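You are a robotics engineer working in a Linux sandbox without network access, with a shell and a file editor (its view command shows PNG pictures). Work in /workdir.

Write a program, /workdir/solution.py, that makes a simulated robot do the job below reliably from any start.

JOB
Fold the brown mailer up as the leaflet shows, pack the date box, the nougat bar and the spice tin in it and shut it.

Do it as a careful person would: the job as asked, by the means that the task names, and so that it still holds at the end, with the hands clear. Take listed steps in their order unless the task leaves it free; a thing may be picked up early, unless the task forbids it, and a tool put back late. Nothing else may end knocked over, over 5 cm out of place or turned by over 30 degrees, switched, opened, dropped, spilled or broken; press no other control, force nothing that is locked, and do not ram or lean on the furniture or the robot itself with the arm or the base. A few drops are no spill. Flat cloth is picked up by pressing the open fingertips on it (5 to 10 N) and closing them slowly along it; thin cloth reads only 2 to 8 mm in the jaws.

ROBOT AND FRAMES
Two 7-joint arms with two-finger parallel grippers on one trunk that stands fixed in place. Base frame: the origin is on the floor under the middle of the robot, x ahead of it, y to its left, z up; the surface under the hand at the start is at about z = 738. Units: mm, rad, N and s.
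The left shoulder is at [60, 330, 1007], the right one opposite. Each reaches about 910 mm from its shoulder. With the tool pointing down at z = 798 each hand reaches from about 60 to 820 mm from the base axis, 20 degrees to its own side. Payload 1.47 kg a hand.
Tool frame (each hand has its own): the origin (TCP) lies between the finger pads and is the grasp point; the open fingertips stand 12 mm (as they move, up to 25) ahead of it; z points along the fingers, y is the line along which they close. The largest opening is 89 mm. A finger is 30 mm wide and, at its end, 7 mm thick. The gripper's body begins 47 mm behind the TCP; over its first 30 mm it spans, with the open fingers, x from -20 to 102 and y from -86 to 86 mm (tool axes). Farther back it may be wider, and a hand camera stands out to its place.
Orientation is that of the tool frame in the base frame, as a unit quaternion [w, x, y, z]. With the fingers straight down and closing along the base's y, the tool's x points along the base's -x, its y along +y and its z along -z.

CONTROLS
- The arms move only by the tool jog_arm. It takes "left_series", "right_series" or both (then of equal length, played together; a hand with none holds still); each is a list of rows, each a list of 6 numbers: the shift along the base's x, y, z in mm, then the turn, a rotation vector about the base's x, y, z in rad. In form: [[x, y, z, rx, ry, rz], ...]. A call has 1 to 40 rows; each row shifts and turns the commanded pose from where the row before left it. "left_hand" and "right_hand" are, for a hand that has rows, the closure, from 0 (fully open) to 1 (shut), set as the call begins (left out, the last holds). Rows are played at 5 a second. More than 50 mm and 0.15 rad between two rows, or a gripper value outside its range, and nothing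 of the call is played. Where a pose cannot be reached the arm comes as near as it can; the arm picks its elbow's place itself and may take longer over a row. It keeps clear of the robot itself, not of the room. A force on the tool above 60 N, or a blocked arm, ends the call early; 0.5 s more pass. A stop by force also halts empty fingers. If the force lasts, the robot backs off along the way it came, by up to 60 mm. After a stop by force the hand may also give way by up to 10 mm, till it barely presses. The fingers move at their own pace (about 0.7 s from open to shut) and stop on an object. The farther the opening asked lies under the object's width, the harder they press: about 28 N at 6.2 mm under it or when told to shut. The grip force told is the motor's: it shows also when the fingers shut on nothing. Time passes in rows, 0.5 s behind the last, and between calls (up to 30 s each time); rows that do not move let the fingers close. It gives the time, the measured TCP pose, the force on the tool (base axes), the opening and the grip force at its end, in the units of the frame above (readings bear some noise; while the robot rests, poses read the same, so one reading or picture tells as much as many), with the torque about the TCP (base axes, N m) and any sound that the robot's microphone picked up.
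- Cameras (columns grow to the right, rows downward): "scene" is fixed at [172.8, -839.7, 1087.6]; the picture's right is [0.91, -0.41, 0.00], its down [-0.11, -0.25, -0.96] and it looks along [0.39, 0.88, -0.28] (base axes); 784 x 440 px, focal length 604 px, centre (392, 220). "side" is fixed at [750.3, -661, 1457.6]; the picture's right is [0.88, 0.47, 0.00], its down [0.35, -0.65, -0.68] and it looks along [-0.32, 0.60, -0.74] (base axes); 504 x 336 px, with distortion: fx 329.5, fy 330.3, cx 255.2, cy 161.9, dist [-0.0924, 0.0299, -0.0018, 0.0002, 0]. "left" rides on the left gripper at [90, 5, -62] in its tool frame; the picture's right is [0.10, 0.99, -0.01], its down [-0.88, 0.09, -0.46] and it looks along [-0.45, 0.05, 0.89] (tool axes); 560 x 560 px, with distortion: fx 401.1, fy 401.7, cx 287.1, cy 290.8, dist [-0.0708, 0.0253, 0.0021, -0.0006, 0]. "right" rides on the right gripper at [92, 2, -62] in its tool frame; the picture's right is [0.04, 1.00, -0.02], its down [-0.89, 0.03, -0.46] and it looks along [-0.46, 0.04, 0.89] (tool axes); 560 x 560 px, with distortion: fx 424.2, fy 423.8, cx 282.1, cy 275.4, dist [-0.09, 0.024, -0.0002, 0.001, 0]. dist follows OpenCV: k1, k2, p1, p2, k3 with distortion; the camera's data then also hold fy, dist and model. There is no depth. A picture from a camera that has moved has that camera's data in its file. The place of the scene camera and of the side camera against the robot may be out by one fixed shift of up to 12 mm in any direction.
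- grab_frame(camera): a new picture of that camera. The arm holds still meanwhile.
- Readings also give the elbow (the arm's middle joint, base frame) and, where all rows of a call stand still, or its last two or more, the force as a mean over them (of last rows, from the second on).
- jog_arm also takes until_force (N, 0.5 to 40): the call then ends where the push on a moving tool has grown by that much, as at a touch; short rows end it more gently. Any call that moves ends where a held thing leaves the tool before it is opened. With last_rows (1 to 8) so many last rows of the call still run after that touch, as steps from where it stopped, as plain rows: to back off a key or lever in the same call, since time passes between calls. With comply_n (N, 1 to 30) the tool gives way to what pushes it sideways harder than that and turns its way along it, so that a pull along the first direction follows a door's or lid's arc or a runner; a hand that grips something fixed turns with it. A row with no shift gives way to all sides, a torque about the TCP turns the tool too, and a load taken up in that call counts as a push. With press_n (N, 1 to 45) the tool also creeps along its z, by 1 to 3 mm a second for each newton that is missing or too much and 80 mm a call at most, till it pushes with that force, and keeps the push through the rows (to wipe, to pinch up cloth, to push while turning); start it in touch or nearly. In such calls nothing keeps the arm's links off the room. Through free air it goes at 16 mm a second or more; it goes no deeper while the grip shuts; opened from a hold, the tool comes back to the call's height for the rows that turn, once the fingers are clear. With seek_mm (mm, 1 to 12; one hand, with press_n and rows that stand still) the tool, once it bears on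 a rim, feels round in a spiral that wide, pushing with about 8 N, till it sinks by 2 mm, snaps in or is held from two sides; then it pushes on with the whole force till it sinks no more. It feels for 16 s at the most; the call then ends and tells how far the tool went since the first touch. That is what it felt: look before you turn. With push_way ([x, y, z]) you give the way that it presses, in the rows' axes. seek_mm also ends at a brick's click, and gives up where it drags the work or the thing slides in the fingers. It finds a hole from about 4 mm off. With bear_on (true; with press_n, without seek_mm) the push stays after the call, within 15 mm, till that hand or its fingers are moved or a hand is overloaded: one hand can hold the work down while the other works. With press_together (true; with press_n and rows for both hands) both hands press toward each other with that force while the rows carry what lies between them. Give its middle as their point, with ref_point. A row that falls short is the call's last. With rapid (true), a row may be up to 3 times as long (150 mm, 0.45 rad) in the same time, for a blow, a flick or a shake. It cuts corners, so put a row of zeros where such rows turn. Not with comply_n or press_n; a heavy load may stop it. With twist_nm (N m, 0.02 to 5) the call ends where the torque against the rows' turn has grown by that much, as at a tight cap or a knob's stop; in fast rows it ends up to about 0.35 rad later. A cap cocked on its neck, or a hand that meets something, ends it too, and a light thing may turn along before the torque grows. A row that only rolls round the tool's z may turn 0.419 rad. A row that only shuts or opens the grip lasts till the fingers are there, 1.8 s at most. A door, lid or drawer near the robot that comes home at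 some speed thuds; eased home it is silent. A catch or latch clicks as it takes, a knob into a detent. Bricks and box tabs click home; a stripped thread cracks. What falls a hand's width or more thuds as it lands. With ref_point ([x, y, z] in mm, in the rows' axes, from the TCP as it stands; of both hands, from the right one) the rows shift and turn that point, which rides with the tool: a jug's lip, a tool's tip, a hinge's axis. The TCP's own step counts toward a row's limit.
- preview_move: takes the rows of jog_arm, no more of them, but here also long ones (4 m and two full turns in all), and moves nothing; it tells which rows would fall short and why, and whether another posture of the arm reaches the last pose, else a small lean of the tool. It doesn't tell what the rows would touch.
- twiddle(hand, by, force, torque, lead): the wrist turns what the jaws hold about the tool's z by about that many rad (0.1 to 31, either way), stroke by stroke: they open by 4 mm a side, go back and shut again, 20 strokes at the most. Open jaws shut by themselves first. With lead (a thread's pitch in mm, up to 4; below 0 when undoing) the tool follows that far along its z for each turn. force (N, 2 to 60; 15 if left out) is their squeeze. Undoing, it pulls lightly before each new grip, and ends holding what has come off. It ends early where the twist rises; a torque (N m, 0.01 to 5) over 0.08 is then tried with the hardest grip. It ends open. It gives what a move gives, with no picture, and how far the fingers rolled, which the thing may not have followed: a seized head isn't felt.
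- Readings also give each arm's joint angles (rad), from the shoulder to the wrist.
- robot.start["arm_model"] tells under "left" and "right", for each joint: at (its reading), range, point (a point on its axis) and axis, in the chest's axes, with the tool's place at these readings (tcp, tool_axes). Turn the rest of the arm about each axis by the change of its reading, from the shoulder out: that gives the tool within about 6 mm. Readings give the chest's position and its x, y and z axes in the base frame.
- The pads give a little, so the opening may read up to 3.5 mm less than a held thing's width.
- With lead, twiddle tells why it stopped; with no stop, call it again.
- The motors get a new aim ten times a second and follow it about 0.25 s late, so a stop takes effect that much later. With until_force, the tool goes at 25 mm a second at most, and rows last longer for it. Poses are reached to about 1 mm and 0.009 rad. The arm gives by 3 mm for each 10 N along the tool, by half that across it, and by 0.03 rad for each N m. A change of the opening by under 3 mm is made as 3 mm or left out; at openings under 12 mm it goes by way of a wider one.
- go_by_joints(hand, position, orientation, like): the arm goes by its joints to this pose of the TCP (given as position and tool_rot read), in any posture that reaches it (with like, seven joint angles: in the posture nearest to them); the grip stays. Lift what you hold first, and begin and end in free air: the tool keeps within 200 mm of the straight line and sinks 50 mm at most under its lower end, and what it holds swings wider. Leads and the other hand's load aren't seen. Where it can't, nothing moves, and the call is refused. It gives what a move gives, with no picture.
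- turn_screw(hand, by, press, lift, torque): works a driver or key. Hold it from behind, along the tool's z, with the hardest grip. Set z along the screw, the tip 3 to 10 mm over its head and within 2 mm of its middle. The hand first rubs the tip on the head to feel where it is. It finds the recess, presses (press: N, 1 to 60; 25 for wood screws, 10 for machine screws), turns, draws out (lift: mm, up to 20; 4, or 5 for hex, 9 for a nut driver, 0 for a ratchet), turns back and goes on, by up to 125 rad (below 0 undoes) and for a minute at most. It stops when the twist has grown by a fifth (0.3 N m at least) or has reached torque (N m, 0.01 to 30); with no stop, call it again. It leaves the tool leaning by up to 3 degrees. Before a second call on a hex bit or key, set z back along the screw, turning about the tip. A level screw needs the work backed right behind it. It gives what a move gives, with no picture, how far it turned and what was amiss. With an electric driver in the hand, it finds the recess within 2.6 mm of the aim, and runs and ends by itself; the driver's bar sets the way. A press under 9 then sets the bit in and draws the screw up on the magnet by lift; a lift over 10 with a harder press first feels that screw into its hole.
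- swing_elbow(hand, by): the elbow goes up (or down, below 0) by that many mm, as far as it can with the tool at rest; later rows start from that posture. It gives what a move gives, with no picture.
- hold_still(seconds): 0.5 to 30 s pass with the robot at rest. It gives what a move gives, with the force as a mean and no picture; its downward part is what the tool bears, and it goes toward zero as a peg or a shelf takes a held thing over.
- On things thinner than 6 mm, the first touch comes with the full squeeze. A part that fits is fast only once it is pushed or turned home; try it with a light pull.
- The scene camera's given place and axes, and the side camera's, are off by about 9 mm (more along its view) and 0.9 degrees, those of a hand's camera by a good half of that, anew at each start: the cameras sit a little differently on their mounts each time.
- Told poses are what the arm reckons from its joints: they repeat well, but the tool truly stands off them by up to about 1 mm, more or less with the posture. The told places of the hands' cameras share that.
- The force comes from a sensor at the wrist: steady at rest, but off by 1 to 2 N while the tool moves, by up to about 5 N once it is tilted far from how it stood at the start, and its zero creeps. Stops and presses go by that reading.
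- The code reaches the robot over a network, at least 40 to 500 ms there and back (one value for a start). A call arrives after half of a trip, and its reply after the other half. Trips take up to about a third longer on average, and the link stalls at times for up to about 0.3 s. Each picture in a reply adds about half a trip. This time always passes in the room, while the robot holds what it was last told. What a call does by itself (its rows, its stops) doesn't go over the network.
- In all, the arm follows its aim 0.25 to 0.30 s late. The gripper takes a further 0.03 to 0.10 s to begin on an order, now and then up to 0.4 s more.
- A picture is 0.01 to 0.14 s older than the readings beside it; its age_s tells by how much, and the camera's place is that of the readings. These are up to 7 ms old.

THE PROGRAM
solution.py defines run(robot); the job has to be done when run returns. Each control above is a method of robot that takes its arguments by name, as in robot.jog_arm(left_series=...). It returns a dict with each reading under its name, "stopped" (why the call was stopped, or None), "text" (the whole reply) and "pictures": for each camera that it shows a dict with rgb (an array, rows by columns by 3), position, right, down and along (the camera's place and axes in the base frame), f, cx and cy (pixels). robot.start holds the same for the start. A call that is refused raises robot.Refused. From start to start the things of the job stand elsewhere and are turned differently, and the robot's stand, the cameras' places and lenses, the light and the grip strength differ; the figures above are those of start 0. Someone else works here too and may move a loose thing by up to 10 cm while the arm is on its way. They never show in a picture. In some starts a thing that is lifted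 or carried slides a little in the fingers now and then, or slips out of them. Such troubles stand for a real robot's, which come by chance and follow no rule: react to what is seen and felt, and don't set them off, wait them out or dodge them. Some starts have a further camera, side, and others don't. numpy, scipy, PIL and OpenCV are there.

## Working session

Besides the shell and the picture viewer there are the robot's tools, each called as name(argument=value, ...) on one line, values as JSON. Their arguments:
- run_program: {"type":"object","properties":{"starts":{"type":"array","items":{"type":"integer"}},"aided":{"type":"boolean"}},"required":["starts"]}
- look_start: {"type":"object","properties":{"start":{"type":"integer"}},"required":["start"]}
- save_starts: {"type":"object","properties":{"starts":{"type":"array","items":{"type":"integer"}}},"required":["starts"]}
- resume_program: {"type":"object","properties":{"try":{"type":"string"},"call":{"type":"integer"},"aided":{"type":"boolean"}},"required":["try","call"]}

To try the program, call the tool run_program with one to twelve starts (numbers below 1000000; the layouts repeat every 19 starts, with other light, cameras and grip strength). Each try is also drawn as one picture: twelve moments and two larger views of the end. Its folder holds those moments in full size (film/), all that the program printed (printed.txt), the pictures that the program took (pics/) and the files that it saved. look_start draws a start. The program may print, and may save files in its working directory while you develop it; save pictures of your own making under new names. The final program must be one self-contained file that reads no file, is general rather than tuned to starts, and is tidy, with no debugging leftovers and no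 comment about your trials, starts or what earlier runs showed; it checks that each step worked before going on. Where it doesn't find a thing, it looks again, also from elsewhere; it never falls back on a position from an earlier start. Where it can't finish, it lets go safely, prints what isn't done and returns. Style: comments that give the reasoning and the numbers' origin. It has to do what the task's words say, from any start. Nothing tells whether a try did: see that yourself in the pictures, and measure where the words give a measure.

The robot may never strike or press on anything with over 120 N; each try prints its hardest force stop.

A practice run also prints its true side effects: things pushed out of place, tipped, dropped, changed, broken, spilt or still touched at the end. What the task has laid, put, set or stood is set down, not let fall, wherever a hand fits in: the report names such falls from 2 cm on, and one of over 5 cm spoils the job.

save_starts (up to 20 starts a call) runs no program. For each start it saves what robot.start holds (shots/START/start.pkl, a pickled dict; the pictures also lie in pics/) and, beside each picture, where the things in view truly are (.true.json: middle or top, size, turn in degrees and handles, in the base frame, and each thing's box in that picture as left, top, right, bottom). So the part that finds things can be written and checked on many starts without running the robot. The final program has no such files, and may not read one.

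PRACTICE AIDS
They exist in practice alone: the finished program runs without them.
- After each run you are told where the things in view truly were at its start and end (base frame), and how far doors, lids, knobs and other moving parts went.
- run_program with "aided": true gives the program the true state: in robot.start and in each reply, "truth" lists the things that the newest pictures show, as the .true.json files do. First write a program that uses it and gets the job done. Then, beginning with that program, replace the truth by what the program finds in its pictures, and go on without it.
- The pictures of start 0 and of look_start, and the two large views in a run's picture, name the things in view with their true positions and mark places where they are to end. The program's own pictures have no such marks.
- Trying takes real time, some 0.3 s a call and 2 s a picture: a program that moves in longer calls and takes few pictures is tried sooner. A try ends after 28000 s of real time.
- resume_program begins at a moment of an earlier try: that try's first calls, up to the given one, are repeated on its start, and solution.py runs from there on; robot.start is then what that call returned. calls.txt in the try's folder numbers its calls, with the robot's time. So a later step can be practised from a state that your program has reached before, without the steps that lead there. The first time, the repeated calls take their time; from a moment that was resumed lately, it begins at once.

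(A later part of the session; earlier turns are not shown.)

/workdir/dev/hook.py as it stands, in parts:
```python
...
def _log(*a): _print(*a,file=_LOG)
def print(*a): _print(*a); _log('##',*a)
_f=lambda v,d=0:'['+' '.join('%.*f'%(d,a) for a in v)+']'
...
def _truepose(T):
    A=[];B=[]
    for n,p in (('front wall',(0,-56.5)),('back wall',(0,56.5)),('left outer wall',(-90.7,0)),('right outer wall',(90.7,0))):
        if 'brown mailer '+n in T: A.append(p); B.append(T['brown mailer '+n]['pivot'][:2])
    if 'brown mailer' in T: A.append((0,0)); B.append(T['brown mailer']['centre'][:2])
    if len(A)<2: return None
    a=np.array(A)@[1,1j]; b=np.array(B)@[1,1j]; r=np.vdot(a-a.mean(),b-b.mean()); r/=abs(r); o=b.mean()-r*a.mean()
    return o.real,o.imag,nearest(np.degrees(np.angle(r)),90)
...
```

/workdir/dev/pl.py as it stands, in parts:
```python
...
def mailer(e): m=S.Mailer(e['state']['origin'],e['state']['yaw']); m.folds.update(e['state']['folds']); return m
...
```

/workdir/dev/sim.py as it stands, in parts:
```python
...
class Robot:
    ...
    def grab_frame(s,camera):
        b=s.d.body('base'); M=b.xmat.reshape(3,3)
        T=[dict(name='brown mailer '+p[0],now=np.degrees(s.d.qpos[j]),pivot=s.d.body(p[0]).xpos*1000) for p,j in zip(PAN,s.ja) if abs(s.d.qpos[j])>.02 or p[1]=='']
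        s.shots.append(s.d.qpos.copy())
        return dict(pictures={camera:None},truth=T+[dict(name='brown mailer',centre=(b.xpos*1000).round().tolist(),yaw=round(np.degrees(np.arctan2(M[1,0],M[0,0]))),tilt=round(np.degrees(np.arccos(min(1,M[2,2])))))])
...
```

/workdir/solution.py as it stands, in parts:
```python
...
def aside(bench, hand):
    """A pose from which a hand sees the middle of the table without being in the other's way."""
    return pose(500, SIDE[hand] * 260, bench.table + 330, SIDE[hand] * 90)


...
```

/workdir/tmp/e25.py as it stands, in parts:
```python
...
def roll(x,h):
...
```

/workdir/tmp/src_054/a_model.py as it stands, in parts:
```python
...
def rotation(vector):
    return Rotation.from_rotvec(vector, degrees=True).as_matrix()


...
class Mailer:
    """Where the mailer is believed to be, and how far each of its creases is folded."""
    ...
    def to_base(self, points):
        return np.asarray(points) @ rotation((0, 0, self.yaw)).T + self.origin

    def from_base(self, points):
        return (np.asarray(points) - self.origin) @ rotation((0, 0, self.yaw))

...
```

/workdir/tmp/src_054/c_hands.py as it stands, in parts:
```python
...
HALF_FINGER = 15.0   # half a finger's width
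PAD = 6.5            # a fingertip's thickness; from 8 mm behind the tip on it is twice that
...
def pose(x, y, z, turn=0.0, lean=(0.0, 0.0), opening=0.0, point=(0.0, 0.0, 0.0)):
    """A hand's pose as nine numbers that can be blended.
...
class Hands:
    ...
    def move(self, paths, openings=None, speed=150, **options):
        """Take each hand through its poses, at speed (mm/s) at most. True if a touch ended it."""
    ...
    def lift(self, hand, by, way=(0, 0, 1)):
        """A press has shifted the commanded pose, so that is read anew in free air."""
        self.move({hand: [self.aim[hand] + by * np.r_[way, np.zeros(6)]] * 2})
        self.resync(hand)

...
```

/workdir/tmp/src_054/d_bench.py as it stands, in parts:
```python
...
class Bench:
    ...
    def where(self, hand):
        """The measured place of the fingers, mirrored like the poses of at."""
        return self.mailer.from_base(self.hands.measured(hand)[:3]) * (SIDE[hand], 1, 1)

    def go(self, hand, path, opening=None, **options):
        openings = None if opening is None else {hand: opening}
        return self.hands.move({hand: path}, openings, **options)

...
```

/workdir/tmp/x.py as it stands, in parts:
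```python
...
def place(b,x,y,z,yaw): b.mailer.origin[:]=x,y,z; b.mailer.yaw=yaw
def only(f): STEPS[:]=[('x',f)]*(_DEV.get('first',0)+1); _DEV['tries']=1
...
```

```bash
cd /workdir; cat src/g_run.py; cat dev/xp.py; cat dev/hook.py
```

```text
# ---------------------------------------------------------------------------------------------
# Packing and shutting

AT_THE_BACK = 22.0   # with the date box's middle behind this y, the nougat bar fits before it


def seen_in_box(bench, hand, name):
    """Where a good lies in the box, as its y; told by its colour from above. Card in the box's
    shade can pass for orange, so of the tin only what is far warmer than card counts."""
    bench.look(hand, view=np.add(ABOVE, (20 * bench.tries, 0, 0, 20 * bench.tries)))
    picture = bench.picture(hand)
    grid = np.array(list(product(range(-80, 81), range(-54, 55), [CARD + GOODS_HEIGHT])))
    points = bench.mailer.to_base(grid)
    coloured = picture.sample(picture.coloured[name], points) > 0.5
    if name == "spice tin":
        warmth = picture.sample(picture.warmth, points)
        coloured &= warmth > np.median(warmth) + 0.55
    if coloured.sum() < COLOUR_SHARE[name] * np.prod(GOODS[name]):
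        raise Setback(f"the {name} doesn't show in the box")
    return np.percentile(grid[coloured, 1], [3, 97]).mean()


def push_back(bench, hand):
    """The wide knuckles let the date box down only in the middle of the box. Fingers that open
    between it and the front wall then push it to the back, without pushing the box about."""
    def fingers(y, z, lean, opening):
        return bench.at(hand, 0, y, z, 90, (0, lean), opening)

    bench.go(hand, [fingers(-30, z, 8, 0) for z in (190, 75, 75)] + [fingers(-37, 30, 8, 0)], 0)
    if bench.go(hand, fingers(-37, 15, 8, 0), until_force=5) and bench.where(hand)[2] > 19:
        bench.hands.lift(hand, 160)   # the fingers came down on it
        return
    for opening, lean in ((14, 4), (35, 0)):
        bench.go(hand, [fingers(opening / 2 - 34 - lean / 2, 15, lean, opening)] * 2, opening)
    bench.go(hand, [fingers(-16, z, 0, 26) for z in (15, 190)], 26)


def slid(bench, hand, name):
    """How far a long good has slid toward the hand's camera, which sees that end's lower edge."""
    if name == "spice tin":
        return 0.0
    good, picture = bench.goods[name], bench.picture(hand)
    tcp, axes = tool_frame(bench.hands.measured(hand))
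    foot = np.array(list(product(range(20, 90), (-8, 0, 8), [tip_reach(good.width) + GRIP_Z])))
    coloured = picture.sample(picture.coloured[name], tcp + foot @ axes.T) > 0.5
    return np.clip(foot[coloured, 0].max() - good.length / 2, -20, 20) if coloured.any() else 0.0


def seat(bench, name):
    """The y and the height for a good. The date box lies at the back, the nougat bar before it
    and the tin on top of the two, all clear of the flaps that come down inside the walls. If the
    date box has stayed in front, the nougat bar goes on it and the tin behind it."""
    if name == "date box":
        return -3, CARD
    dates = bench.packed["date box"]
    if name == "nougat bar":
        return (-19, CARD) if dates > AT_THE_BACK else (np.clip(dates, -25, 12), CARD + GOODS_HEIGHT)
    return (12, CARD + GOODS_HEIGHT) if dates > AT_THE_BACK else (26, CARD)


def put_in(bench, name):
    y, floor = seat(bench, name)
    with picked_up(bench, name) as hand:
        lifted = bench.hands.aim[hand]
        turn = 0 if name == "spice tin" else np.copysign(90, SIDE[hand] * lifted[3])
        fingers = partial(bench.at, hand, turn=turn, opening=bench.goods[name].width)
        bench.look(OTHER[hand], view=AFAR)
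        carry(bench, hand, [raised(lifted, bench.table + CARRY_Z - lifted[2]),
                            fingers(220, -15, CARRY_Z), fingers(0, -15, CARRY_Z)], 120)
        bench.look(OTHER[hand], view=AFAR)
        place = fingers(0, y, floor + GRIP_Z, point=(slid(bench, hand, name), 0, 0))
        bench.go(hand, raised(place, 30), speed=60)
        put_down(bench, hand, place, GOODS_HEIGHT + 2)
    bench.go(hand, [raised(place, 75), fingers(20, -30, 200)], speed=100)
    bench.rest(OTHER[hand])
    return hand


def pack(bench, name):
    hand = "left"
    if bench.tries or bench.goods[name] is None:
        with suppress(Setback):   # a good that has fallen into the box doesn't show on the table
            bench.survey()
        bench.let_go()
    if bench.goods[name] is not None:
        hand = put_in(bench, name)
    y = seen_in_box(bench, hand, name)
    for _ in range(2):
        if name == "date box" and y <= AT_THE_BACK:
            push_back(bench, hand)
            y = seen_in_box(bench, hand, name)
    bench.rest(hand)
    bench.packed[name] = y
    del bench.goods[name]


def on_lid(bench, angle, along, opening, lean=0.0, off=0.0):
    """The right hand's rear fingertip on the lid, which is open by angle, this far along from
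    its crease."""
    c, s = cos_sin(angle)
    off += CARD / 2
    return bench.at("right", 0, WALL_Y - along * c + off * s, HINGE_Z + along * s + off * c,
                    90, (0, lean), opening, (0, -opening / 2, 0))


def tuck_in(bench, wide):
    """The right hand goes astride the ridge of the lid, which is open by the angle wide. Its rear
    finger brings the lid down, and its front finger bends the tuck flap in past the front wall."""
    rear = partial(on_lid, bench)

    def behind(angle, off=0.0):
        return rear(angle, np.interp(angle, [38, 70], [93, 85]), FULL,
                    np.interp(angle, [70, 120], [0, 25]), off)

    def straddle(angle, tuck):
        """So deep over the ridge that the front fingertip bends the tuck flap to this angle."""
        (c, s), (flap_c, flap_s) = cos_sin(angle), cos_sin(tuck - angle)
        depth = (56 - 1.5 / s - 1.5 / flap_s) / (c / s + flap_c / flap_s)
        return rear(angle, LID - (depth + 1.5 * c) / s, 56)

    clear = rear(max(wide, 90), 105, FULL) - rear(max(wide, 90), 0, FULL)
    bench.go("right", [bench.at("right", 150, 60, 260, 90), behind(wide, 15) + clear,
                       behind(wide, 15)], FULL)
    bench.go("right", [behind(angle) for angle in np.linspace(wide, 38, 10)], speed=60)
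    bench.go("right", [rear(38, 93, 56)] * 2, 56)
    bench.go("right", [straddle(38, tuck) for tuck in range(60, 121, 10)])
    bench.go("right", [straddle(angle, min(120, angle + 90)) for angle in (34, 30, 26, 22, 19)])
    bench.go("right", [rear(15, 65, 56), rear(10, 78, 56), rear(5, 92, 56)])
    for opening in (38, 20, 0):
        bench.go("right", rear(4, 92, opening), opening, speed=20)


def shut_lid(bench):
    """The left hand lies on a side wall and holds the box, and the right one shuts the lid."""
    bench.look("right", "lid")
    bench.go("left", [bench.at("left", 220, -30, 130, 0, (20, 0))]
             + [bench.at("left", x, -2, z, -90, (82, 0), 50, (-HALF_FINGER, 0, 0))
                for x, z in ((130, 80), (86, 66))], 50)
    bench.hands.bear_down("left", 30)
    wide = 90 - bench.look("right", "lid")
    if wide > 20:
        tuck_in(bench, wide)
    else:
        bench.go("right", [raised(on_lid(bench, wide, 92, 0), by) for by in (90, 10)], 0)
    bench.go("right", on_lid(bench, -6, 92, 0), speed=10, until_force=20)
    down = bench.where("right")[2] < RIM + 4
    bench.hands.lift("left", 30)
    bench.let_go()
    bench.mailer.folds.update({"lid": 90, "tuck": 90})
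    if bench.look("right", "lid") < 83 or not down:
        raise Setback("the lid doesn't stay down")
    bench.let_go()


# ---------------------------------------------------------------------------------------------
# The job

STEPS = [("find the things", find_things),
         ("lay the blank out", lay_out),
         ("measure the blank", calibrate),
         ("lift the front wall's edge", lift_front),
         ("lift the lid's edge", lift_lid),
         ("fold up the front and the back wall", fold_walls),
         ("fold in the right ears", partial(fold_ears, hand="right")),
         ("fold in the left ears", partial(fold_ears, hand="left")),
         ("raise the left outer wall", partial(start_side_wall, hand="left")),
         ("fold the right side wall", partial(fold_side_wall, hand="right", hold=hold_upright)),
         ("fold the left side wall", partial(fold_side_wall, hand="left", hold=pinch_wall)),
         ("fold the tuck flap and the left wing", fold_left_flaps),
         ("fold the right wing and lean the lid back", fold_right_flaps),
         *((f"pack the {name}", partial(pack, name=name)) for name in GOODS),
         ("shut the lid", shut_lid)]


def run(robot):
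    bench = Bench(robot)
    for number, (task, step) in enumerate(STEPS):
        for bench.tries in range(4):
            try:
                step(bench)
                break
            except (Setback, robot.Refused) as setback:
                print(f"Setback while trying to {task}: {setback}")
                bench.let_go()
        else:
            print("Not done:", "; ".join(task for task, _ in STEPS[number:]))
            return
    print("The mailer is folded, packed and shut.")

# ---- experiment helpers
def tr(b,tag='',cams=('scene',),keys=('outer','top','inner','ear','front wall','back wall')):
    b.robot.T={}
    for c in cams:
        try: b.robot.grab_frame(camera=c)
        except Exception as e: _log('no',c)
    T=b.robot.T; _log('@%d'%b.robot.n,tag,_f(_truepose(T) or [],1),' '.join('%s=%.1f'%(_AB(n),T['brown mailer '+t]['now']) for n,t in _TN.items() if 'brown mailer '+t in T and any(k in t for k in keys)))
def place(b,x,y,z,yaw): b.mailer.origin[:]=x,y,z; b.mailer.yaw=yaw
def only(f): STEPS[:]=[('x',f)]*(_DEV.get('first',0)+1); _DEV['tries']=1


# ======================= development hook (not part of the final program) =======================
import pickle as _pk, sys as _sys, json as _js, time as _tm
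_LOG=open('log.txt','w',buffering=1); _print=print
def _log(*a): _print(*a,file=_LOG)
def print(*a): _print(*a); _log('##',*a)
_f=lambda v,d=0:'['+' '.join('%.*f'%(d,a) for a in v)+']'
_AB=lambda n:''.join(w[0] for w in n.split()).upper()
_TN={'front':'front wall','back':'back wall','lid':'lid','tuck':'tuck flap'}
for _h in HANDS:
    for _a,_b in (('front ear',)*2,('back ear',)*2,('wing','lid wing'),('outer','outer wall'),('top','wall top'),('inner','inner wall')): _TN[f'{_h} {_a}']=f'{OTHER[_h]} {_b}'
class _Stop(BaseException): pass
class _Proxy:
    def __init__(s,r): s.r=r; s.start=r.start; s.Refused=r.Refused; s.n=_DEV.get('call',0); s.b=None; s.T={}; s.pics=[]
    def __getattr__(s,name):
        def call(**kw):
            s.n+=1; r=getattr(s.r,name)(**kw)
            fr=_sys._getframe(1); who=[]
            while fr:
                if fr.f_code.co_name not in('play','move','go','call','run','_run','<listcomp>','_step','_go','_look2','_look','_survey','view','picture'): who.append('%s:%d'%(fr.f_code.co_name,fr.f_lineno))
                fr=fr.f_back
            who=who[0] if who[0].split(':')[0] not in ('grip','lift','bear_down','wait','rest','look') else who[1]+'/'+who[0].split(':')[0]
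            if name=='grab_frame':
                for t in r.get('truth') or []: s.T[t['name']]=t
                d=r['pictures'][kw['camera']]
                if d is not None:
                    s.pics.append(dict(n=s.n,who=who,cam=kw['camera'],data={k:v for k,v in d.items() if k!='rgb'},truth=r.get('truth'),state=_state(s.b),reading={k:v for k,v in s.b.hands.reading.items() if k not in('pictures','arm_model','truth')}))
                    _pk.dump(s.pics,open('pics.pkl','wb'))
                return r
            H=s.b.hands; old=H.reading; H.reading=r
            hs=[h for h in HANDS if h+'_series' in kw or kw.get('hand')==h or np.linalg.norm(r[h+'_wrist_force'])>6] or HANDS
            ex=[l for l in r['text'].split('\n') if not l.startswith(('left_','right_','chest','time_s')) and 'joints allow' not in l]
            ex=' | '.join(ex).replace("the force on the tool changed by as much as was asked; the commanded pose now lies on the row's line, as far along as the tool got",'touch').replace('out of reach, approached as far as the arm can','OOR').replace('; the commanded pose is now the measured one','')
            def tip(h):
                p=H.measured(h); t,R=tool_frame(p); return s.b.mailer.from_base(t+R[:,2]*tip_reach(np.clip(H.opening(h),0,FULL)))
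            _log(' %d %s t%.0f'%(s.n,who,r['time_s']),*[h[0].upper()+_f(tip(h),1)+'F'+_f(H.force(h)@rotation((0,0,s.b.mailer.yaw)))+'w%.1f/%.2g'%(H.opening(h),r[h+'_finger_force']) for h in hs],ex[:260]); H.reading=old
            if who.split(':')[0] in _DEV.get('spy',()):
                T={}
                for c in ('scene',*hs[-1:]): s.n+=1; T.update({t['name']:t for t in s.r.grab_frame(camera=c).get('truth') or []}); s.pics.append(dict(n=s.n,who='spy',cam=c,truth=None))
                _pk.dump(s.pics,open('pics.pkl','wb'))
                _log('      ~',' '.join('%s=%.1f'%(_AB(n),T['brown mailer '+t]['now']) for n,t in _TN.items() if abs(T.get('brown mailer '+t,{}).get('now',0))>2 and not('ear' in n and abs(T['brown mailer '+t]['now']-90)<2)))
            return r
        return call
def _state(b): return dict(origin=b.mailer.origin.tolist(),yaw=float(b.mailer.yaw),folds={k:float(v) for k,v in b.mailer.folds.items()},mounts={h:b.mounts[h].tolist() for h in HANDS},goods={k:g and [np.asarray(g.centre).tolist(),*map(float,g[1:])] for k,g in b.goods.items()},packed={k:float(v) for k,v in b.packed.items()})
def _truepose(T):
    A=[];B=[]
    for n,p in (('front wall',(0,-56.5)),('back wall',(0,56.5)),('left outer wall',(-90.7,0)),('right outer wall',(90.7,0))):
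        if 'brown mailer '+n in T: A.append(p); B.append(T['brown mailer '+n]['pivot'][:2])
    if 'brown mailer' in T: A.append((0,0)); B.append(T['brown mailer']['centre'][:2])
    if len(A)<2: return None
    a=np.array(A)@[1,1j]; b=np.array(B)@[1,1j]; r=np.vdot(a-a.mean(),b-b.mean()); r/=abs(r); o=b.mean()-r*a.mean()
    return o.real,o.imag,nearest(np.degrees(np.angle(r)),90)
def _report(b,tag):
    T=b.robot.T; m=b.mailer; tp=_truepose(T)
    fo=[(n,v,T.get('brown mailer '+_TN.get(n,'-'),{}).get('now')) for n,v in m.folds.items()]
    _log('@%d'%b.robot.n,tag,_f([*m.origin,m.yaw],1),'err'+_f(np.r_[m.origin[:2],m.yaw]-tp,1) if tp else '','sh'+_f(_SH,2),' '.join('%s=%.0f%s'%(_AB(n),v,'' if t is None else '(%.0f)'%t) for n,v,t in fo if (abs(v)>2 or abs(t or 0)>2) and not(v==90 and abs((t or 90)-90)<4))); _SH.clear()
_SH=[]; _fit=fit_mailer
def fit_mailer(*a,**k): r=_fit(*a,**k); _SH.append(r); return r
_fg=find_good
def find_good(name,*a,**k):
    g=_fg(name,*a,**k); t=_P.T.get(name)
    _log('@%d'%_P.n,name,g and _f([*g.centre,*g[1:]]),'err'+_f([*(g.centre-t['centre'][:2]),nearest(g.yaw-t['yaw'],0,180)*(name!='spice tin'),g.length-t['size'][0],g.width-t['size'][1]],1) if g and t else ''); return g
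_l=Bench.look
def _look(s,*a,**k):
    s.robot.T={}
    try: return _l(s,*a,**k)
    finally: _report(s,'look')
Bench.look=_look; _s=Bench.survey
def _survey(s,*a,**k):
    s.robot.T={}
    try: return _s(s,*a,**k)
    finally: _report(s,'survey')
Bench.survey=_survey; _i=Bench.__init__
def _init(s,robot):
    _i(s,robot); robot.b=s; S=_DEV.get('state')
    if S:
        s.mailer=Mailer(S['origin'],S['yaw']); s.mailer.folds.update(S['folds'])
        for h in HANDS: s.mounts[h][:]=S['mounts'][h]
        s.goods={k:g and Good(np.array(g[0]),*g[1:]) for k,g in S['goods'].items()}; s.packed=S.get('packed',{})
Bench.__init__=_init; _run=run; _STATES={}
def _step(i,task,f,b):
    if b.tries>=_DEV.get('tries',9): raise _Stop
    if not b.tries: _STATES[i]=dict(call=b.robot.n,state=_state(b)); _js.dump(_STATES,open('states.json','w'))
    _log('== %d %s (try %d) call %d t%.0f'%(i,task,b.tries,b.robot.n,b.hands.reading['time_s'])); f(b)
    if f in(calibrate,find_things): _report(b,'calib '+' '.join(_f(m,1) for m in b.mounts.values()))
def run(robot):
    global _P; _P=_Proxy(robot); t0=_tm.time()
    STEPS[:]=[(t,partial(_step,i,t,f)) for i,(t,f) in enumerate(STEPS)][_DEV.get('first',0):_DEV.get('last',99)+1]
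    try: _run(_P)
    except _Stop: _log('## dev stop')
    _log('## end t%.0f real %.0f cpu %.0f'%(_P.b.hands.reading['time_s'],_tm.time()-t0,_tm.process_time()))
```

```bash
cd /workdir; dev/st runs/054_start2 1 1 200 | head -60
```

```text
ls: cannot access '/workdir/runs/runs/054_start2*/log.txt': No such file or directory
```

```bash
cd /workdir; cat dev/st; dev/st 054_start2 1 0 200 | head -40; echo; dev/st 054_start7 1 0 200 | grep -v "^@.*\(date\|nougat\|spice\)" | grep "slide_blank:2[67]\|survey\]\|^@" | head -60
```

```text
#!/bin/bash
# st RUNDIR STEP [TRY] [width]: the log lines of one step
awk -v s="$2" -v t="(try ${3:-0})" '/^== /{on=($2==s && index($0,t))} on' $(ls /workdir/runs/$1/log.txt 2>/dev/null || ls /workdir/runs/$1*/log.txt) | cut -c1-${4:-165}
== 1 lay the blank out (try 0) call 21 t44
 22 survey:670 t49 L[-536.5 291.7 404.1]F[1 -0 0]w89.0/0 R[296.5 -50.4 401.8]F[-0 -0 0]w89.0/0 
 25 survey:670 t52 L[-277.8 184.3 404.6]F[0 -0 -0]w89.0/0.2 R[37.3 56.5 401.5]F[-0 0 0]w89.0/0 
@27 date box [678 -286 41 112 44] err[0.5 0.4 -0.9 -2.7 -1.9]
@27 nougat bar [699 282 36 89 27] err[-0.9 -0.7 0.5 0.8 -2.9]
@27 spice tin [420 -396 2 51 49] err[-0.1 2.0 -0.0 -2.7 -5.0]
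@27 survey [453.0 -156.8 734.5 -67.5] err[-0.0 -0.6 0.3] sh[0.84] 
 28 lay_out:1038 t56 L[-369.3 200.4 343.4]F[0 0 0]w89.0/0 R[112.4 4.0 341.4]F[0 0 -0]w89.0/0 
 29 take_hold:780 t60 R[207.4 -122.8 127.8]F[-0 0 -0]w89.0/0.1 
@30 spice tin [420 -396 174 52 49] err[0.1 2.1 -0.0 -2.1 -4.6]
 31 take_hold:780 t62 R[207.9 -122.6 58.4]F[-0 -0 -0]w89.0/0 
@32 spice tin [419 -398 158 53 52] err[-0.8 -0.1 -0.0 -1.0 -2.3]
 33 take_hold:795 t65 R[209.8 -124.1 14.2]F[-0 0 -0]w78.1/0 
 34 take_hold:798/grip t67 R[209.8 -124.2 8.1]F[-0 -0 0]w52.5/17 
 35 carry:805 t68 R[209.4 -123.5 38.7]F[-0 0 -1]w52.5/17 
 36 carry:805 t70 R[221.9 -150.0 37.8]F[-0 0 -1]w52.5/17 
 37 put_down:813 t73 R[222.1 -149.5 8.0]F[-0 0 0]w52.5/16 stopped in row 2 (right hand): touch
 38 put_down:816/grip t74 R[222.1 -149.6 9.7]F[-0 0 -0]w61.4/0 
 39 set_aside:915 t76 R[222.6 -149.6 131.0]F[0 0 -0]w61.4/0.1 
 40 survey:670 t78 L[-536.7 292.8 404.7]F[0 0 -0]w89.0/0.1 R[296.1 -50.0 401.3]F[-0 -0 0]w88.3/0.1 
 43 survey:670 t82 L[-278.0 185.3 404.8]F[0 0 0]w89.0/0 R[37.4 57.3 401.7]F[-0 -0 -0]w88.3/0 
@45 date box [679 -285 41 113 44] err[0.5 0.6 -0.6 -2.4 -2.3]
@45 nougat bar [699 282 36 89 27] err[-0.5 -0.7 0.0 0.6 -3.2]
@45 spice tin [401 -419 2 56 53] err[-0.1 1.8 0.0 1.7 -1.5]
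@45 survey [453.0 -156.7 734.5 -67.5] err[-0.0 -0.5 0.3] sh[0.85] 
 46 slide_blank:970 t90 L[-170.2 78.8 144.5]F[0 -0 0]w89.0/0 R[159.6 -87.1 141.9]F[-0 0 -0]w89.0/0.1 
 49 slide_blank:973 t93 L[-170.4 78.7 10.1]F[0 -0 -0]w0.0/18 R[160.6 -87.2 7.4]F[-0 0 -0]w0.0/22 
 50 slide_blank:978 t95 L[-170.5 78.4 -0.1]F[0 0 0]w0.0/19 stopped in row 5 (left hand): touch
 51 slide_blank:978 t97 R[160.3 -87.0 0.2]F[-0 -0 0]w0.0/22 stopped in row 5 (right hand): touch
 52 slide_blank:981 t98 L[-155.3 65.4 0.4]F[-1 0 0]w0.0/19 R[146.2 -73.6 1.4]F[0 -1 2]w0.0/23 
 53 slide_blank:983 t106 L[-194.1 -86.8 0.8]F[0 0 -0]w0.0/18 R[11.0 191.7 3.1]F[-2 -2 6]w0.0/22 
 54 slide_blank:986 t107 L[-194.4 -87.0 101.4]F[0 0 -0]w0.0/19 R[14.7 191.4 101.8]F[-0 0 0]w0.0/23 
 55 survey:670 t113 L[-535.3 293.6 403.0]F[0 0 -0]w89.0/0.1 R[297.3 -50.2 401.4]F[0 0 0]w89.0/0.1 
 58 survey:670 t117 L[-276.3 186.6 402.9]F[0 -0 0]w89.0/0.1 R[37.7 57.0 401.3]F[-0 0 0]w89.0/0.1 
@60 date box [678 -285 42 112 44] err[0.4 0.8 -0.5 -2.5 -1.7]
@60 nougat bar [699 282 36 89 27] err[-0.8 -0.6 0.3 0.6 -3.0]
@60 spice tin [401 -419 7 54 53] err[-0.4 2.1 0.0 -0.1 -0.9]
@60 survey [453.0 -155.9 734.5 -67.2] err[0.0 -0.5 0.1] sh[0.88 0.84] 
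 61 slide_blank:970 t125 L[-169.9 78.3 143.5]F[1 -0 -0]w89.0/0 R[160.0 -87.4 141.3]F[-0 0 0]w89.0/0 
 64 slide_blank:973 t128 L[-170.0 78.8 8.9]F[1 -0 0]w0.0/23 R[160.1 -87.1 6.9]F[0 0 0]w0.0/22 

@27 survey [487.8 99.3 735.0 193.1] err[0.8 1.2 -0.3] sh[0.83] 
@45 survey [487.9 99.2 735.0 193.1] err[1.0 1.2 -0.3] sh[0.82] 
@60 survey [489.4 100.5 735.0 190.9] err[0.9 0.5 0.1] sh[0.71 0.82] 
@75 survey [486.8 95.6 735.0 190.5] err[0.9 0.9 0.2] sh[0.73 0.82] 
@90 survey [486.3 92.4 735.0 189.6] err[0.9 0.8 -0.1] sh[0.71 0.82] 
@105 survey [485.3 89.8 735.0 189.0] err[1.0 0.8 0.2] sh[0.71 0.81] 
@120 survey [485.7 87.5 735.0 186.3] err[0.8 0.5 0.0] sh[0.71 0.81] 
```

```bash
cd /workdir; for r in 036_start18 036_start0 039_start17 040_start5 040_start1 040_start10 040_start0 054_start4 054_start6 054_start7; do echo == $r; grep -h "slide_blank\|survey \[" runs/$r*/log.txt | awk '/slide_blank/{a[n++]=$0} /survey \[/{ if(n>=4){print a[n-3]; print a[n-2]}; n=0; print}' | cut -c1-150 | sed 's/w0.0\/[0-9]*//g' | head -12; done; ls tmp | grep src_
```

```text
== 036_start18
@8 survey [475.7 -21.3 738.0 -83.8] err[-0.6 6.7 -0.4] sh[0.71] 
@27 survey [476.4 -28.0 748.7 -83.6] err[-0.6 -0.7 0.1] sh[0.98] 
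 34 slide_blank:917 t67 L[-155.3 64.8 0.5]F[-0 0 0] R[146.5 -74.0 0.4]F[0 -0 -0] 
 35 slide_blank:919 t74 L[-39.3 -175.5 0.8]F[0 0 -0] R[87.4 147.7 0.9]F[0 0 -0] 
@42 survey [468.8 -48.2 748.7 10.6] err[-0.9 -0.5 -0.1] sh[0.96 0.70] 
 49 slide_blank:917 t103 L[155.2 64.6 1.1]F[0 -0 0] R[-154.6 -65.6 3.1]F[0 -0 0] 
 50 slide_blank:919 t108 L[9.0 210.0 2.9]F[0 -1 4] R[91.0 -132.1 3.3]F[-0 -0 -0] 
@57 survey [454.2 -32.6 748.7 42.0] err[-1.5 -0.6 -0.1] sh[0.74 0.63] 
 64 slide_blank:917 t136 L[155.3 -65.7 0.8]F[0 -0 -0] R[-147.2 74.0 2.4]F[0 -0 0] 
 65 slide_blank:919 t140 L[223.5 59.6 1.0]F[-0 0 0] R[-98.8 -71.9 2.8]F[1 0 3] 
@72 survey [496.6 -11.0 748.7 86.7] err[-1.0 -0.3 0.1] sh[0.51 0.73] 
 79 slide_blank:917 t164 L[155.0 -64.8 1.2]F[0 -0 0] R[-155.8 64.9 0.5]F[-0 -0 -0] 
== 036_start0
@8 survey [531.0 -79.9 738.0 13.1] err[4.8 3.3 -0.1] sh[0.59] 
@27 survey [527.1 -82.9 738.4 12.8] err[-0.3 -0.7 -0.2] sh[0.94] 
@83 survey [526.9 -83.0 738.4 12.8] err[-0.5 -0.8 -0.2] sh[0.94] 
 90 slide_blank:917 t144 L[154.5 64.1 0.6]F[0 -0 0] R[-155.2 -64.7 1.0]F[-1 -0 -0] 
 91 slide_blank:919 t150 L[-30.4 256.2 0.4]F[0 -0 0] R[36.3 -88.9 1.0]F[-1 -0 -0] 
@98 survey [510.9 -1.0 738.4 89.9] err[-0.7 -1.0 -0.4] sh[0.95 0.77] 
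@117 survey [511.1 -1.1 738.4 89.9] err[-0.6 -1.1 -0.4] sh[0.77] 
== 039_start17
@8 survey [607.2 3.4 738.0 118.2] err[4.5 4.4 -0.4] sh[0.52] 
@27 survey [602.5 -1.2 738.8 118.4] err[-0.1 -0.5 -0.3] sh[0.82] 
 34 slide_blank:948 t68 L[154.4 -65.3 1.9]F[-0 0 0] R[-154.9 65.7 0.7]F[-0 -0 -0] 
 35 slide_blank:950 t72 L[152.7 -58.5 2.6]F[-0 0 -0] R[-63.1 220.5 1.3]F[-0 -0 -0] 
@42 survey [511.1 0.5 738.8 90.5] err[-0.9 0.5 -0.1] sh[0.88 0.62] 
@65 survey [511.3 0.0 738.8 90.5] err[-0.7 0.0 -0.1] sh[0.62] 
== 040_start5
@8 survey [547.9 -172.2 738.0 106.6] err[-9.5 -2.6 -0.9] sh[0.86] 
@27 survey [558.0 -169.1 739.0 107.2] err[-0.8 0.3 -0.3] sh[0.97] 
 34 slide_blank:980 t62 L[155.6 -65.2 1.2]F[0 -0 -0] R[-154.8 64.8 0.5]F[-1 0 -0] 
 35 slide_blank:982 t67 L[308.3 -119.1 1.6]F[0 -0 0] R[42.6 111.5 0.7]F[-0 -0 0] 
@42 survey [509.0 1.3 739.0 89.7] err[-0.0 1.3 -0.3] sh[0.79 0.81] 
@101 survey [508.9 1.3 739.0 89.7] err[-0.1 1.3 -0.3] sh[0.81] 
== 040_start1
@14 survey [470.9 210.5 738.0 -29.2] err[1.9 4.9 0.2] sh[0.56 0.57] 
@33 survey [469.1 206.7 745.5 -29.7] err[-0.9 1.3 -0.3] sh[0.83] 
@51 survey [469.1 206.7 745.5 -29.7] err[-0.9 1.3 -0.3] sh[0.83] 
 58 slide_blank:980 t102 L[-154.9 64.7 0.9]F[-0 -0 0] R[146.6 -73.3 0.6]F[0 0 -0] 
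 59 slide_blank:982 t108 L[-44.3 -269.9 0.9]F[-0 -0 -0] R[291.5 -183.3 2.2]F[-2 -0 6] 
@72 survey [479.4 -14.9 745.5 7.6] err[-1.6 1.1 -0.5] sh[0.85 0.71 0.66] 
 79 slide_blank:980 t146 L[155.2 65.5 1.2]F[0 0 0] R[-153.4 -65.7 3.2]F[0 -0 0] 
 80 slide_blank:982 t152 L[-17.8 181.2 2.8]F[1 -1 4] R[80.3 -157.7 2.8]F[-0 0 0] 
@93 survey [429.8 -24.0 745.5 33.8] err[-2.3 1.2 -0.5] sh[0.80 0.65 0.61] 
 100 slide_blank:980 t188 L[154.5 64.9 0.8]F[0 -0 0] R[-155.7 -66.1 1.8]F[0 -0 -0] 
 101 slide_blank:982 t193 L[109.6 150.8 1.3]F[1 -0 -0] R[47.3 -196.8 1.6]F[0 0 0] 
@114 survey [506.5 -0.0 745.5 89.3] err[-1.9 0.6 -0.4] sh[0.77 0.73 0.68] 
== 040_start10
@8 survey [446.5 -25.5 738.0 168.7] err[-2.5 6.9 0.2] sh[0.88] 
@27 survey [450.2 -32.4 741.8 168.6] err[1.1 0.0 0.1] sh[0.91] 
@38 survey [450.2 -32.4 741.8 168.6] err[1.1 0.0 0.1] sh[] 
@96 survey [450.2 -32.4 741.8 168.6] err[1.2 0.1 0.1] sh[0.91] 
 103 slide_blank:980 t174 L[155.5 -65.4 1.9]F[0 0 0] R[-154.7 64.9 1.1]F[0 -0 -0] 
 104 slide_blank:982 t180 L[-91.1 -215.7 1.3]F[0 1 0] R[-16.0 128.3 0.7]F[0 -0 -0] 
@111 survey [506.7 0.4 741.8 90.8] err[0.7 0.4 0.2] sh[0.84 0.89] 
== 040_start0
@8 survey [531.0 -79.9 738.0 13.0] err[4.8 3.3 -0.1] sh[0.64] 
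@27 survey [526.4 -83.8 738.4 12.8] err[-0.2 -0.6 -0.1] sh[0.96] 
@84 survey [526.5 -83.6 738.4 12.9] err[-0.1 -0.4 -0.1] sh[0.96] 
@102 survey [526.4 -83.8 738.4 12.9] err[-0.2 -0.6 -0.1] sh[0.96] 
 109 slide_blank:980 t172 L[154.7 65.1 1.1]F[0 -0 0] R[-155.4 -65.3 0.6]F[-1 -0 -0] 
 110 slide_blank:982 t178 L[-29.4 257.5 0.9]F[0 -0 0] R[37.1 -88.2 0.6]F[-0 -0 -0] 
@117 survey [510.8 -0.3 738.4 89.7] err[-0.6 -0.3 -0.0] sh[0.98 0.85] 
== 054_start4
@8 survey [520.0 71.5 738.0 257.9] err[1.8 10.5 -0.0] sh[0.64] 
@27 survey [519.3 60.5 747.7 258.1] err[0.5 -0.5 0.2] sh[0.98] 
@45 survey [519.2 60.5 747.7 258.1] err[0.4 -0.5 0.2] sh[0.98] 
 52 slide_blank:981 t98 L[-146.6 -73.6 0.7]F[0 0 0] R[154.7 64.3 1.2]F[-0 0 0] 
 53 slide_blank:983 t105 L[-56.7 105.9 3.0]F[2 -1 4] R[97.4 -204.4 1.1]F[-1 1 0] 
@60 survey [480.3 61.1 747.7 176.4] err[0.1 -1.0 0.3] sh[0.95 0.76] 
 67 slide_blank:981 t135 L[156.2 -64.7 0.1]F[-0 0 -0] R[-154.3 65.2 0.3]F[-0 -0 -0] 
 68 slide_blank:983 t141 L[-93.3 -104.2 0.2]F[-0 1 0] R[25.9 225.9 0.9]F[-0 -0 0] 
@75 survey [510.4 -0.9 747.7 90.2] err[0.4 -0.9 0.2] sh[0.79 0.74] 
== 054_start6
@8 survey [450.2 -197.3 738.0 255.4] err[-6.6 1.7 -0.3] sh[0.57] 
@27 survey [458.4 -199.1 732.1 255.6] err[0.8 -0.1 -0.0] sh[0.86] 
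@92 survey [458.4 -198.8 732.1 255.6] err[0.8 0.2 -0.0] sh[0.86] 
 99 slide_blank:981 t178 L[-146.4 -73.5 0.7]F[-0 -1 1] R[154.7 64.8 1.3]F[-0 0 0] 
 100 slide_blank:983 t186 L[-326.3 99.7 2.2]F[0 -1 5] R[-164.7 -208.2 0.9]F[-0 1 -0] 
@107 survey [481.9 53.6 732.1 169.8] err[1.0 0.3 0.1] sh[0.84 0.65] 
 114 slide_blank:981 t219 L[154.5 -63.5 2.3]F[1 -0 -1] R[-155.0 64.5 0.6]F[-1 0 0] 
 115 slide_blank:983 t225 L[-80.4 -121.0 2.4]F[0 -0 -0] R[2.9 217.8 2.9]F[-1 -1 4] 
@122 survey [469.3 34.6 732.1 133.8] err[0.5 -0.1 0.1] sh[0.72 0.68] 
 129 slide_blank:981 t255 L[155.1 -65.3 0.9]F[1 -0 -0] R[-146.2 74.0 0.6]F[-0 0 -0] 
 130 slide_blank:983 t259 L[14.2 -168.4 0.7]F[0 -0 -0] R[-108.3 158.4 0.7]F[-0 0 -0] 
@137 survey [507.8 -0.2 732.1 90.4] err[0.1 0.8 0.0] sh[0.72 0.75] 
== 054_start7
@8 survey [493.2 97.7 738.0 193.6] err[6.3 -0.3 0.2] sh[0.57] 
@27 survey [487.8 99.3 735.0 193.1] err[0.8 1.2 -0.3] sh[0.83] 
@45 survey [487.9 99.2 735.0 193.1] err[1.0 1.2 -0.3] sh[0.82] 
 52 slide_blank:981 t90 L[-146.5 -73.2 1.2]F[1 0 0] R[155.2 64.9 0.3]F[-0 -0 0] 
 53 slide_blank:983 t93 L[-141.0 40.0 2.9]F[4 0 6] R[203.6 42.8 0.4]F[-1 -0 1] 
@60 survey [489.4 100.5 735.0 190.9] err[0.9 0.5 0.1] sh[0.71 0.82] 
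 67 slide_blank:981 t117 L[-146.7 -73.6 0.6]F[1 0 -0] R[155.0 65.1 -0.0]F[-0 -0 -0] 
 68 slide_blank:983 t120 L[-137.0 25.0 2.9]F[4 1 6] R[206.3 59.8 0.4]F[0 -0 0] 
@75 survey [486.8 95.6 735.0 190.5] err[0.9 0.9 0.2] sh[0.73 0.82] 
 82 slide_blank:981 t144 L[-146.4 -73.6 1.5]F[0 0 2] R[155.0 64.8 0.6]F[-0 -0 0] 
 83 slide_blank:983 t147 L[-139.4 21.2 2.7]F[6 0 8] R[202.3 55.2 0.3]F[-1 -0 0] 
@90 survey [486.3 92.4 735.0 189.6] err[0.9 0.8 -0.1] sh[0.71 0.82] 
src_038
src_039
src_040
src_054
```

```bash
cd /workdir; cat dev/mk; grep -h "slide_blank" runs/036_start18*/log.txt | sed -n 8,14p | cut -c1-170;  grep -h "slide_blank" runs/054_start6*/log.txt | sed -n 8,14p | cut -c1-170; grep -n "limit\|60 N" runs/054_start2*/log.txt runs/054_start7*/log.txt | cut -c1-250 | head
```

```text
#!/usr/bin/env python3
"""mk [final] | mk [first=N] [last=N] [tries=N] [run=026_start3] [extra=file]"""
import sys,glob,json,os
os.chdir('/workdir'); s=''.join(open(f).read() for f in sorted(glob.glob('src/*.py')))
if sys.argv[1:]!=['final']:
    o=dict(a.split('=') for a in sys.argv[1:]); d={k:int(v) for k,v in o.items() if k in('first','last','tries')}
    if 'spy' in o: d['spy']=o['spy'].split(',')
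    if 'run' in o: d.update(json.load(open(sorted(glob.glob('runs/'+o['run']+'*'))[0]+'/states.json'))[o['first']]); print('resume at call',d['call'])
    s+='\n_DEV=%r\n'%d+open('dev/hook.py').read()
    if 'extra' in o: s+=open(o['extra']).read()
open('solution.py','w').write(s); compile(s,'solution.py','exec')
 43 slide_blank:906 t95 L[167.6 79.6 141.5]F[0 0 0]w88.8/0 R[-168.6 -80.0 143.7]F[0 -0 -0]w88.8/0.2 
 46 slide_blank:909 t97 L[167.1 80.5 7.4]F[0 -0 0]w0.0/22 R[-168.9 -80.1 9.7]F[-0 -0 0]w0.0/23 
 47 slide_blank:914 t99 L[167.2 80.0 -0.2]F[0 0 1]w0.0/22 stopped in row 5 (left hand): touch
 48 slide_blank:914 t101 R[-168.7 -79.9 -3.4]F[-0 -0 -0]w0.0/23 
 49 slide_blank:917 t103 L[155.2 64.6 1.1]F[0 -0 0]w0.0/23 R[-154.6 -65.6 3.1]F[0 -0 0]w0.0/23 
 50 slide_blank:919 t108 L[9.0 210.0 2.9]F[0 -1 4]w0.0/22 R[91.0 -132.1 3.3]F[-0 -0 -0]w0.0/22 
 51 slide_blank:922 t110 L[8.7 210.8 101.2]F[0 0 0]w0.0/22 R[90.7 -132.0 104.0]F[0 -0 -0]w0.0/22 
 108 slide_blank:970 t210 L[168.1 -77.8 144.0]F[0 -0 0]w88.9/0.1 R[-169.4 79.7 140.9]F[-0 0 0]w88.9/0.1 
 111 slide_blank:973 t213 L[168.1 -77.6 9.4]F[0 -0 0]w0.0/22 R[-169.7 79.6 7.7]F[-0 -0 0]w0.0/22 
 112 slide_blank:978 t215 L[167.8 -77.5 -3.4]F[0 0 0]w0.0/22 
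 113 slide_blank:978 t217 R[-169.2 80.2 -0.1]F[-0 0 0]w0.0/23 stopped in row 5 (right hand): touch
 114 slide_blank:981 t219 L[154.5 -63.5 2.3]F[1 -0 -1]w0.0/23 R[-155.0 64.5 0.6]F[-1 0 0]w0.0/22 
 115 slide_blank:983 t225 L[-80.4 -121.0 2.4]F[0 -0 -0]w0.0/23 R[2.9 217.8 2.9]F[-1 -1 4]w0.0/22 
 116 slide_blank:986 t227 L[-80.6 -121.6 103.5]F[0 -0 0]w0.0/23 R[2.4 219.1 101.3]F[0 0 -0]w0.0/23 
runs/054_start2/log.txt:113: 128 slide_blank:983 t274 L[-272.4 61.7 1.0]F[1 0 0]w0.0/18 R[40.0 -42.3 3.4]F[-0 -1 2]w0.0/22 stops so far: 1, the hardest at 60 N | stopped in row 13 (right hand): the force on the tool passed its limit at 60 N (the read
runs/054_start2/log.txt:114:## Setback while trying to lay the blank out: stopped in row 13 (right hand): the force on the tool passed its limit at 60 N (the readings are from after the stop); the commanded pose is now the measured one
runs/054_start2/log.txt:115: 129 ease_off:571 t275 L[-272.5 62.1 0.2]F[0 0 1]w17.9/0.2 stops so far: 1, the hardest at 60 N
runs/054_start2/log.txt:116: 130 free:693/lift t277 L[-272.7 61.6 90.4]F[0 -0 0]w17.9/0.1 stops so far: 1, the hardest at 60 N
runs/054_start2/log.txt:117: 131 ease_off:571 t278 R[40.5 -41.7 3.0]F[1 0 2]w17.9/0.1 stops so far: 1, the hardest at 60 N
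runs/054_start2/log.txt:118: 132 free:693/lift t280 R[40.6 -42.4 92.4]F[-0 -0 -0]w17.9/0 stops so far: 1, the hardest at 60 N
runs/054_start2/log.txt:119: 133 let_go:708 t283 L[-192.7 194.3 148.8]F[1 -1 0]w17.9/0.1 R[211.0 -22.8 149.0]F[-0 -0 -0]w17.9/0.2 stops so far: 1, the hardest at 60 N
runs/054_start2/log.txt:121: 134 survey:670 t286 L[-484.9 328.5 401.7]F[1 0 0]w89.0/0.2 R[307.3 -97.2 401.9]F[-0 -0 -0]w89.0/0.1 stops so far: 1, the hardest at 60 N
runs/054_start2/log.txt:122: 137 survey:670 t290 L[-238.2 196.2 401.9]F[0 0 0]w89.0/0.1 R[60.3 35.6 402.4]F[-0 -0 -0]w89.0/0 stops so far: 1, the hardest at 60 N
runs/054_start2/log.txt:127: 140 slide_blank:970 t298 L[-170.3 79.6 141.1]F[0 0 0]w89.0/0 R[160.8 -86.5 141.3]F[-0 -0 -0]w89.0/0 stops so far: 1, the hardest at 60 N
```

```bash
cd /workdir; python - <<'E'
from PIL import Image
im=Image.open('start0/pics/000_scene.png'); print(im.size)
import glob
print(sorted(glob.glob('runs/054_start2*/film/*'))[:20])
E
```

```text
(784, 440)
['runs/054_start2/film/00_0s.png', 'runs/054_start2/film/01_26s.png', 'runs/054_start2/film/02_45s.png', 'runs/054_start2/film/03_73s.png', 'runs/054_start2/film/04_106s.png', 'runs/054_start2/film/05_133s.png', 'runs/054_start2/film/06_174s.png', 'runs/054_start2/film/07_209s.png', 'runs/054_start2/film/08_265s.png', 'runs/054_start2/film/09_334s.png', 'runs/054_start2/film/10_400s.png', 'runs/054_start2/film/11_487s.png']
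```

```bash
cd /workdir; cat > tmp/x1.py <<'E'
def x(b):
    H=b.hands; h='right'
    def sync(tag):
        b.robot.T={}; b.robot.grab_frame(camera='scene'); tp=_truepose(b.robot.T)
        d=b.mailer.from_base(Mailer((tp[0],tp[1],b.table),tp[2]).to_base((140,-58.5,0)))-(140,-58.5,0)
        _log('>>',tag,'nook moved',_f(d[:2],1)); place(b,tp[0],tp[1],b.table,tp[2])
    sync('start')
    nook=np.array([140,-58.5])
    H.move({'left':aside(b,'left')})
    def f(turn,gx,gy,z,lean=(0,0)):
        half=np.roll([HALF_FINGER,PAD],turn//90)
        l=(rotation((0,0,b.mailer.yaw))@(*lean,0))[:2]
        return pose(*b.mailer.to_base(np.r_[nook+np.sign(nook)*(half+(gx,gy)),z]),b.mailer.yaw+turn,l)
    for turn,lev,gx,ax in ((90,.8,0,'y'),(90,.8,3,'y'),(90,-.4,0,'y'),(90,.8,30,'y'),(0,.8,0,'y'),(0,.8,4,'x'),(0,-.4,4,'x'),(0,.8,0,'x'),(90,.8,4,'x')):
        g0=(gx+8,8) if ax=='y' else (8,gx+8)
        b.go(h,[f(turn,*g0,z) for z in (25,6)],0)
        b.go(h,f(turn,*g0,-5),speed=15,until_force=3); z=b.where(h)[2]+lev
        for g in ((3,0,-2,-4,-8) if gx<20 else (0,-5,-7,-9,-13)):
            b.go(h,[f(turn,*((gx,g) if ax=='y' else (g,gx)),z)]*3,speed=15)
        sync('turn %d level %.1f gap %d push %s'%(turn,lev,gx,ax))
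        H.lift(h,25)
only(x)
E
cat dev/xp.py tmp/x1.py > tmp/x.py; sed -i "s/'F'+_f(H.force(h)@rotation((0,0,s.b.mailer.yaw)))/'F'+_f(H.force(h)@rotation((0,0,s.b.mailer.yaw)),_DEV.get('fd',0))/" dev/hook.py; echo "_DEV['fd']=1" >> tmp/x.py; dev/mk first=1 run=054_start2 extra=tmp/x.py
```

```text
resume at call 21
```

resume_program(try="054_start2", call=45, aided=true)

```text
start 2: the program ran to its end; ended at 201 s after 83 calls; force stops 0; side effects: none; picture: runs/055_start2/film.png
truly, at the start (base frame, mm): brown mailer middle [453.0, -156.0, 736.0], turned -68.0 degrees; date box middle [678.0, -286.0, 744.0], turned -138.0 degrees; brown mailer inside top [457.0, -155.0, 738.0], turned -68.0 degrees; nougat bar middle [700.0, 283.0, 743.0], turned 36.0 degrees; spice tin middle [420.0, -398.0, 744.0], turned 11.0 degrees; brown mailer right front ear middle [418.0, -292.0, 736.0], turned to -0.0 degrees (shut 90.0, open 0.0); brown mailer right wall top middle [511.0, -297.0, 736.0], turned to 0.0 degrees (shut 90.0, open 0.0); brown mailer right inner wall middle [523.0, -327.0, 736.0], turned to 0.0 degrees (shut 90.0, open 0.0); brown mailer right outer wall middle [499.0, -267.0, 736.0], turned to -0.0 degrees (shut 90.0, open 0.0); brown mailer left inner wall middle [383.0, 14.0, 736.0], turned to 0.0 degrees (shut 90.0, open 0.0); brown mailer left wall top middle [395.0, -15.0, 736.0], turned to 0.0 degrees (shut 90.0, open 0.0); brown mailer front wall middle [374.0, -189.0, 736.0], turned to 0.0 degrees (shut 90.0, open 0.0); brown mailer left outer wall middle [407.0, -45.0, 736.0], turned to -0.0 degrees (shut 90.0, open 0.0); brown mailer left back ear middle [488.0, -20.0, 736.0], turned to 0.0 degrees (shut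 90.0, open 0.0); brown mailer right back ear middle [573.0, -228.0, 736.0], turned to 0.0 degrees (shut 90.0, open 0.0); brown mailer left front ear middle [332.0, -84.0, 736.0], turned to -0.0 degrees (shut 90.0, open 0.0)
truly, at the end (base frame, mm): brown mailer middle [469.0, -125.0, 736.0], turned -66.0 degrees; date box middle [678.0, -286.0, 744.0], turned -138.0 degrees; brown mailer inside top [472.0, -123.0, 738.0], turned -66.0 degrees; nougat bar middle [700.0, 283.0, 743.0], turned 36.0 degrees; spice tin middle [401.0, -421.0, 744.0], turned -34.0 degrees; brown mailer right front ear middle [436.0, -262.0, 736.0], turned to -0.0 degrees (shut 90.0, open 0.0); brown mailer right wall top middle [530.0, -265.0, 736.0], turned to 0.0 degrees (shut 90.0, open 0.0); brown mailer right outer wall middle [517.0, -235.0, 736.0], turned to 0.0 degrees (shut 90.0, open 0.0); brown mailer right inner wall middle [542.0, -294.0, 736.0], turned to -0.0 degrees (shut 90.0, open 0.0); brown mailer front wall middle [391.0, -159.0, 736.0], turned to -0.0 degrees (shut 90.0, open 0.0); brown mailer right back ear middle [591.0, -194.0, 736.0], turned to 0.0 degrees (shut 90.0, open 0.0); brown mailer back wall middle [547.0, -91.0, 736.0], turned to -0.0 degrees (shut 90.0, open 0.0); brown mailer right lid wing middle [665.0, -149.0, 736.0], turned to 0.0 degrees (shut 90.0, open 0.0); brown mailer left front ear middle [346.0, -56.0, 736.0], turned to 0.0 degrees (shut 90.0, open 0.0); brown mailer left outer wall middle [421.0, -15.0, 736.0], turned to 0.0 degrees (shut 90.0, open 0.0); brown mailer lid middle [624.0, -57.0, 736.0], turned to 0.0 degrees (shut 90.0, open 0.0)
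truly, parts that move: brown mailer right front ear turns from 90 (shut) to 0 (open) degrees: -0 at the start, -0 to 0.5 on the way, -0 at the end; brown mailer right wall top turns from 90 (shut) to 0 (open) degrees: 0 at the start, 0 to 0 on the way, 0 at the end; brown mailer right inner wall turns from 90 (shut) to 0 (open) degrees: 0 at the start, 0 to 0 on the way, -0 at the end; brown mailer right outer wall turns from 90 (shut) to 0 (open) degrees: -0 at the start, -0 to -0 on the way, 0 at the end; brown mailer left inner wall turns from 90 (shut) to 0 (open) degrees: 0 at the start, 0 to 0 on the way, -0 at the end; brown mailer left wall top turns from 90 (shut) to 0 (open) degrees: 0 at the start, 0 to 0 on the way, -0 at the end; brown mailer front wall turns from 90 (shut) to 0 (open) degrees: 0 at the start, 0 to 0 on the way, -0 at the end; brown mailer left outer wall turns from 90 (shut) to 0 (open) degrees: -0 at the start, -0 to -0 on the way, 0 at the end
The mailer is folded, packed and shut.
```

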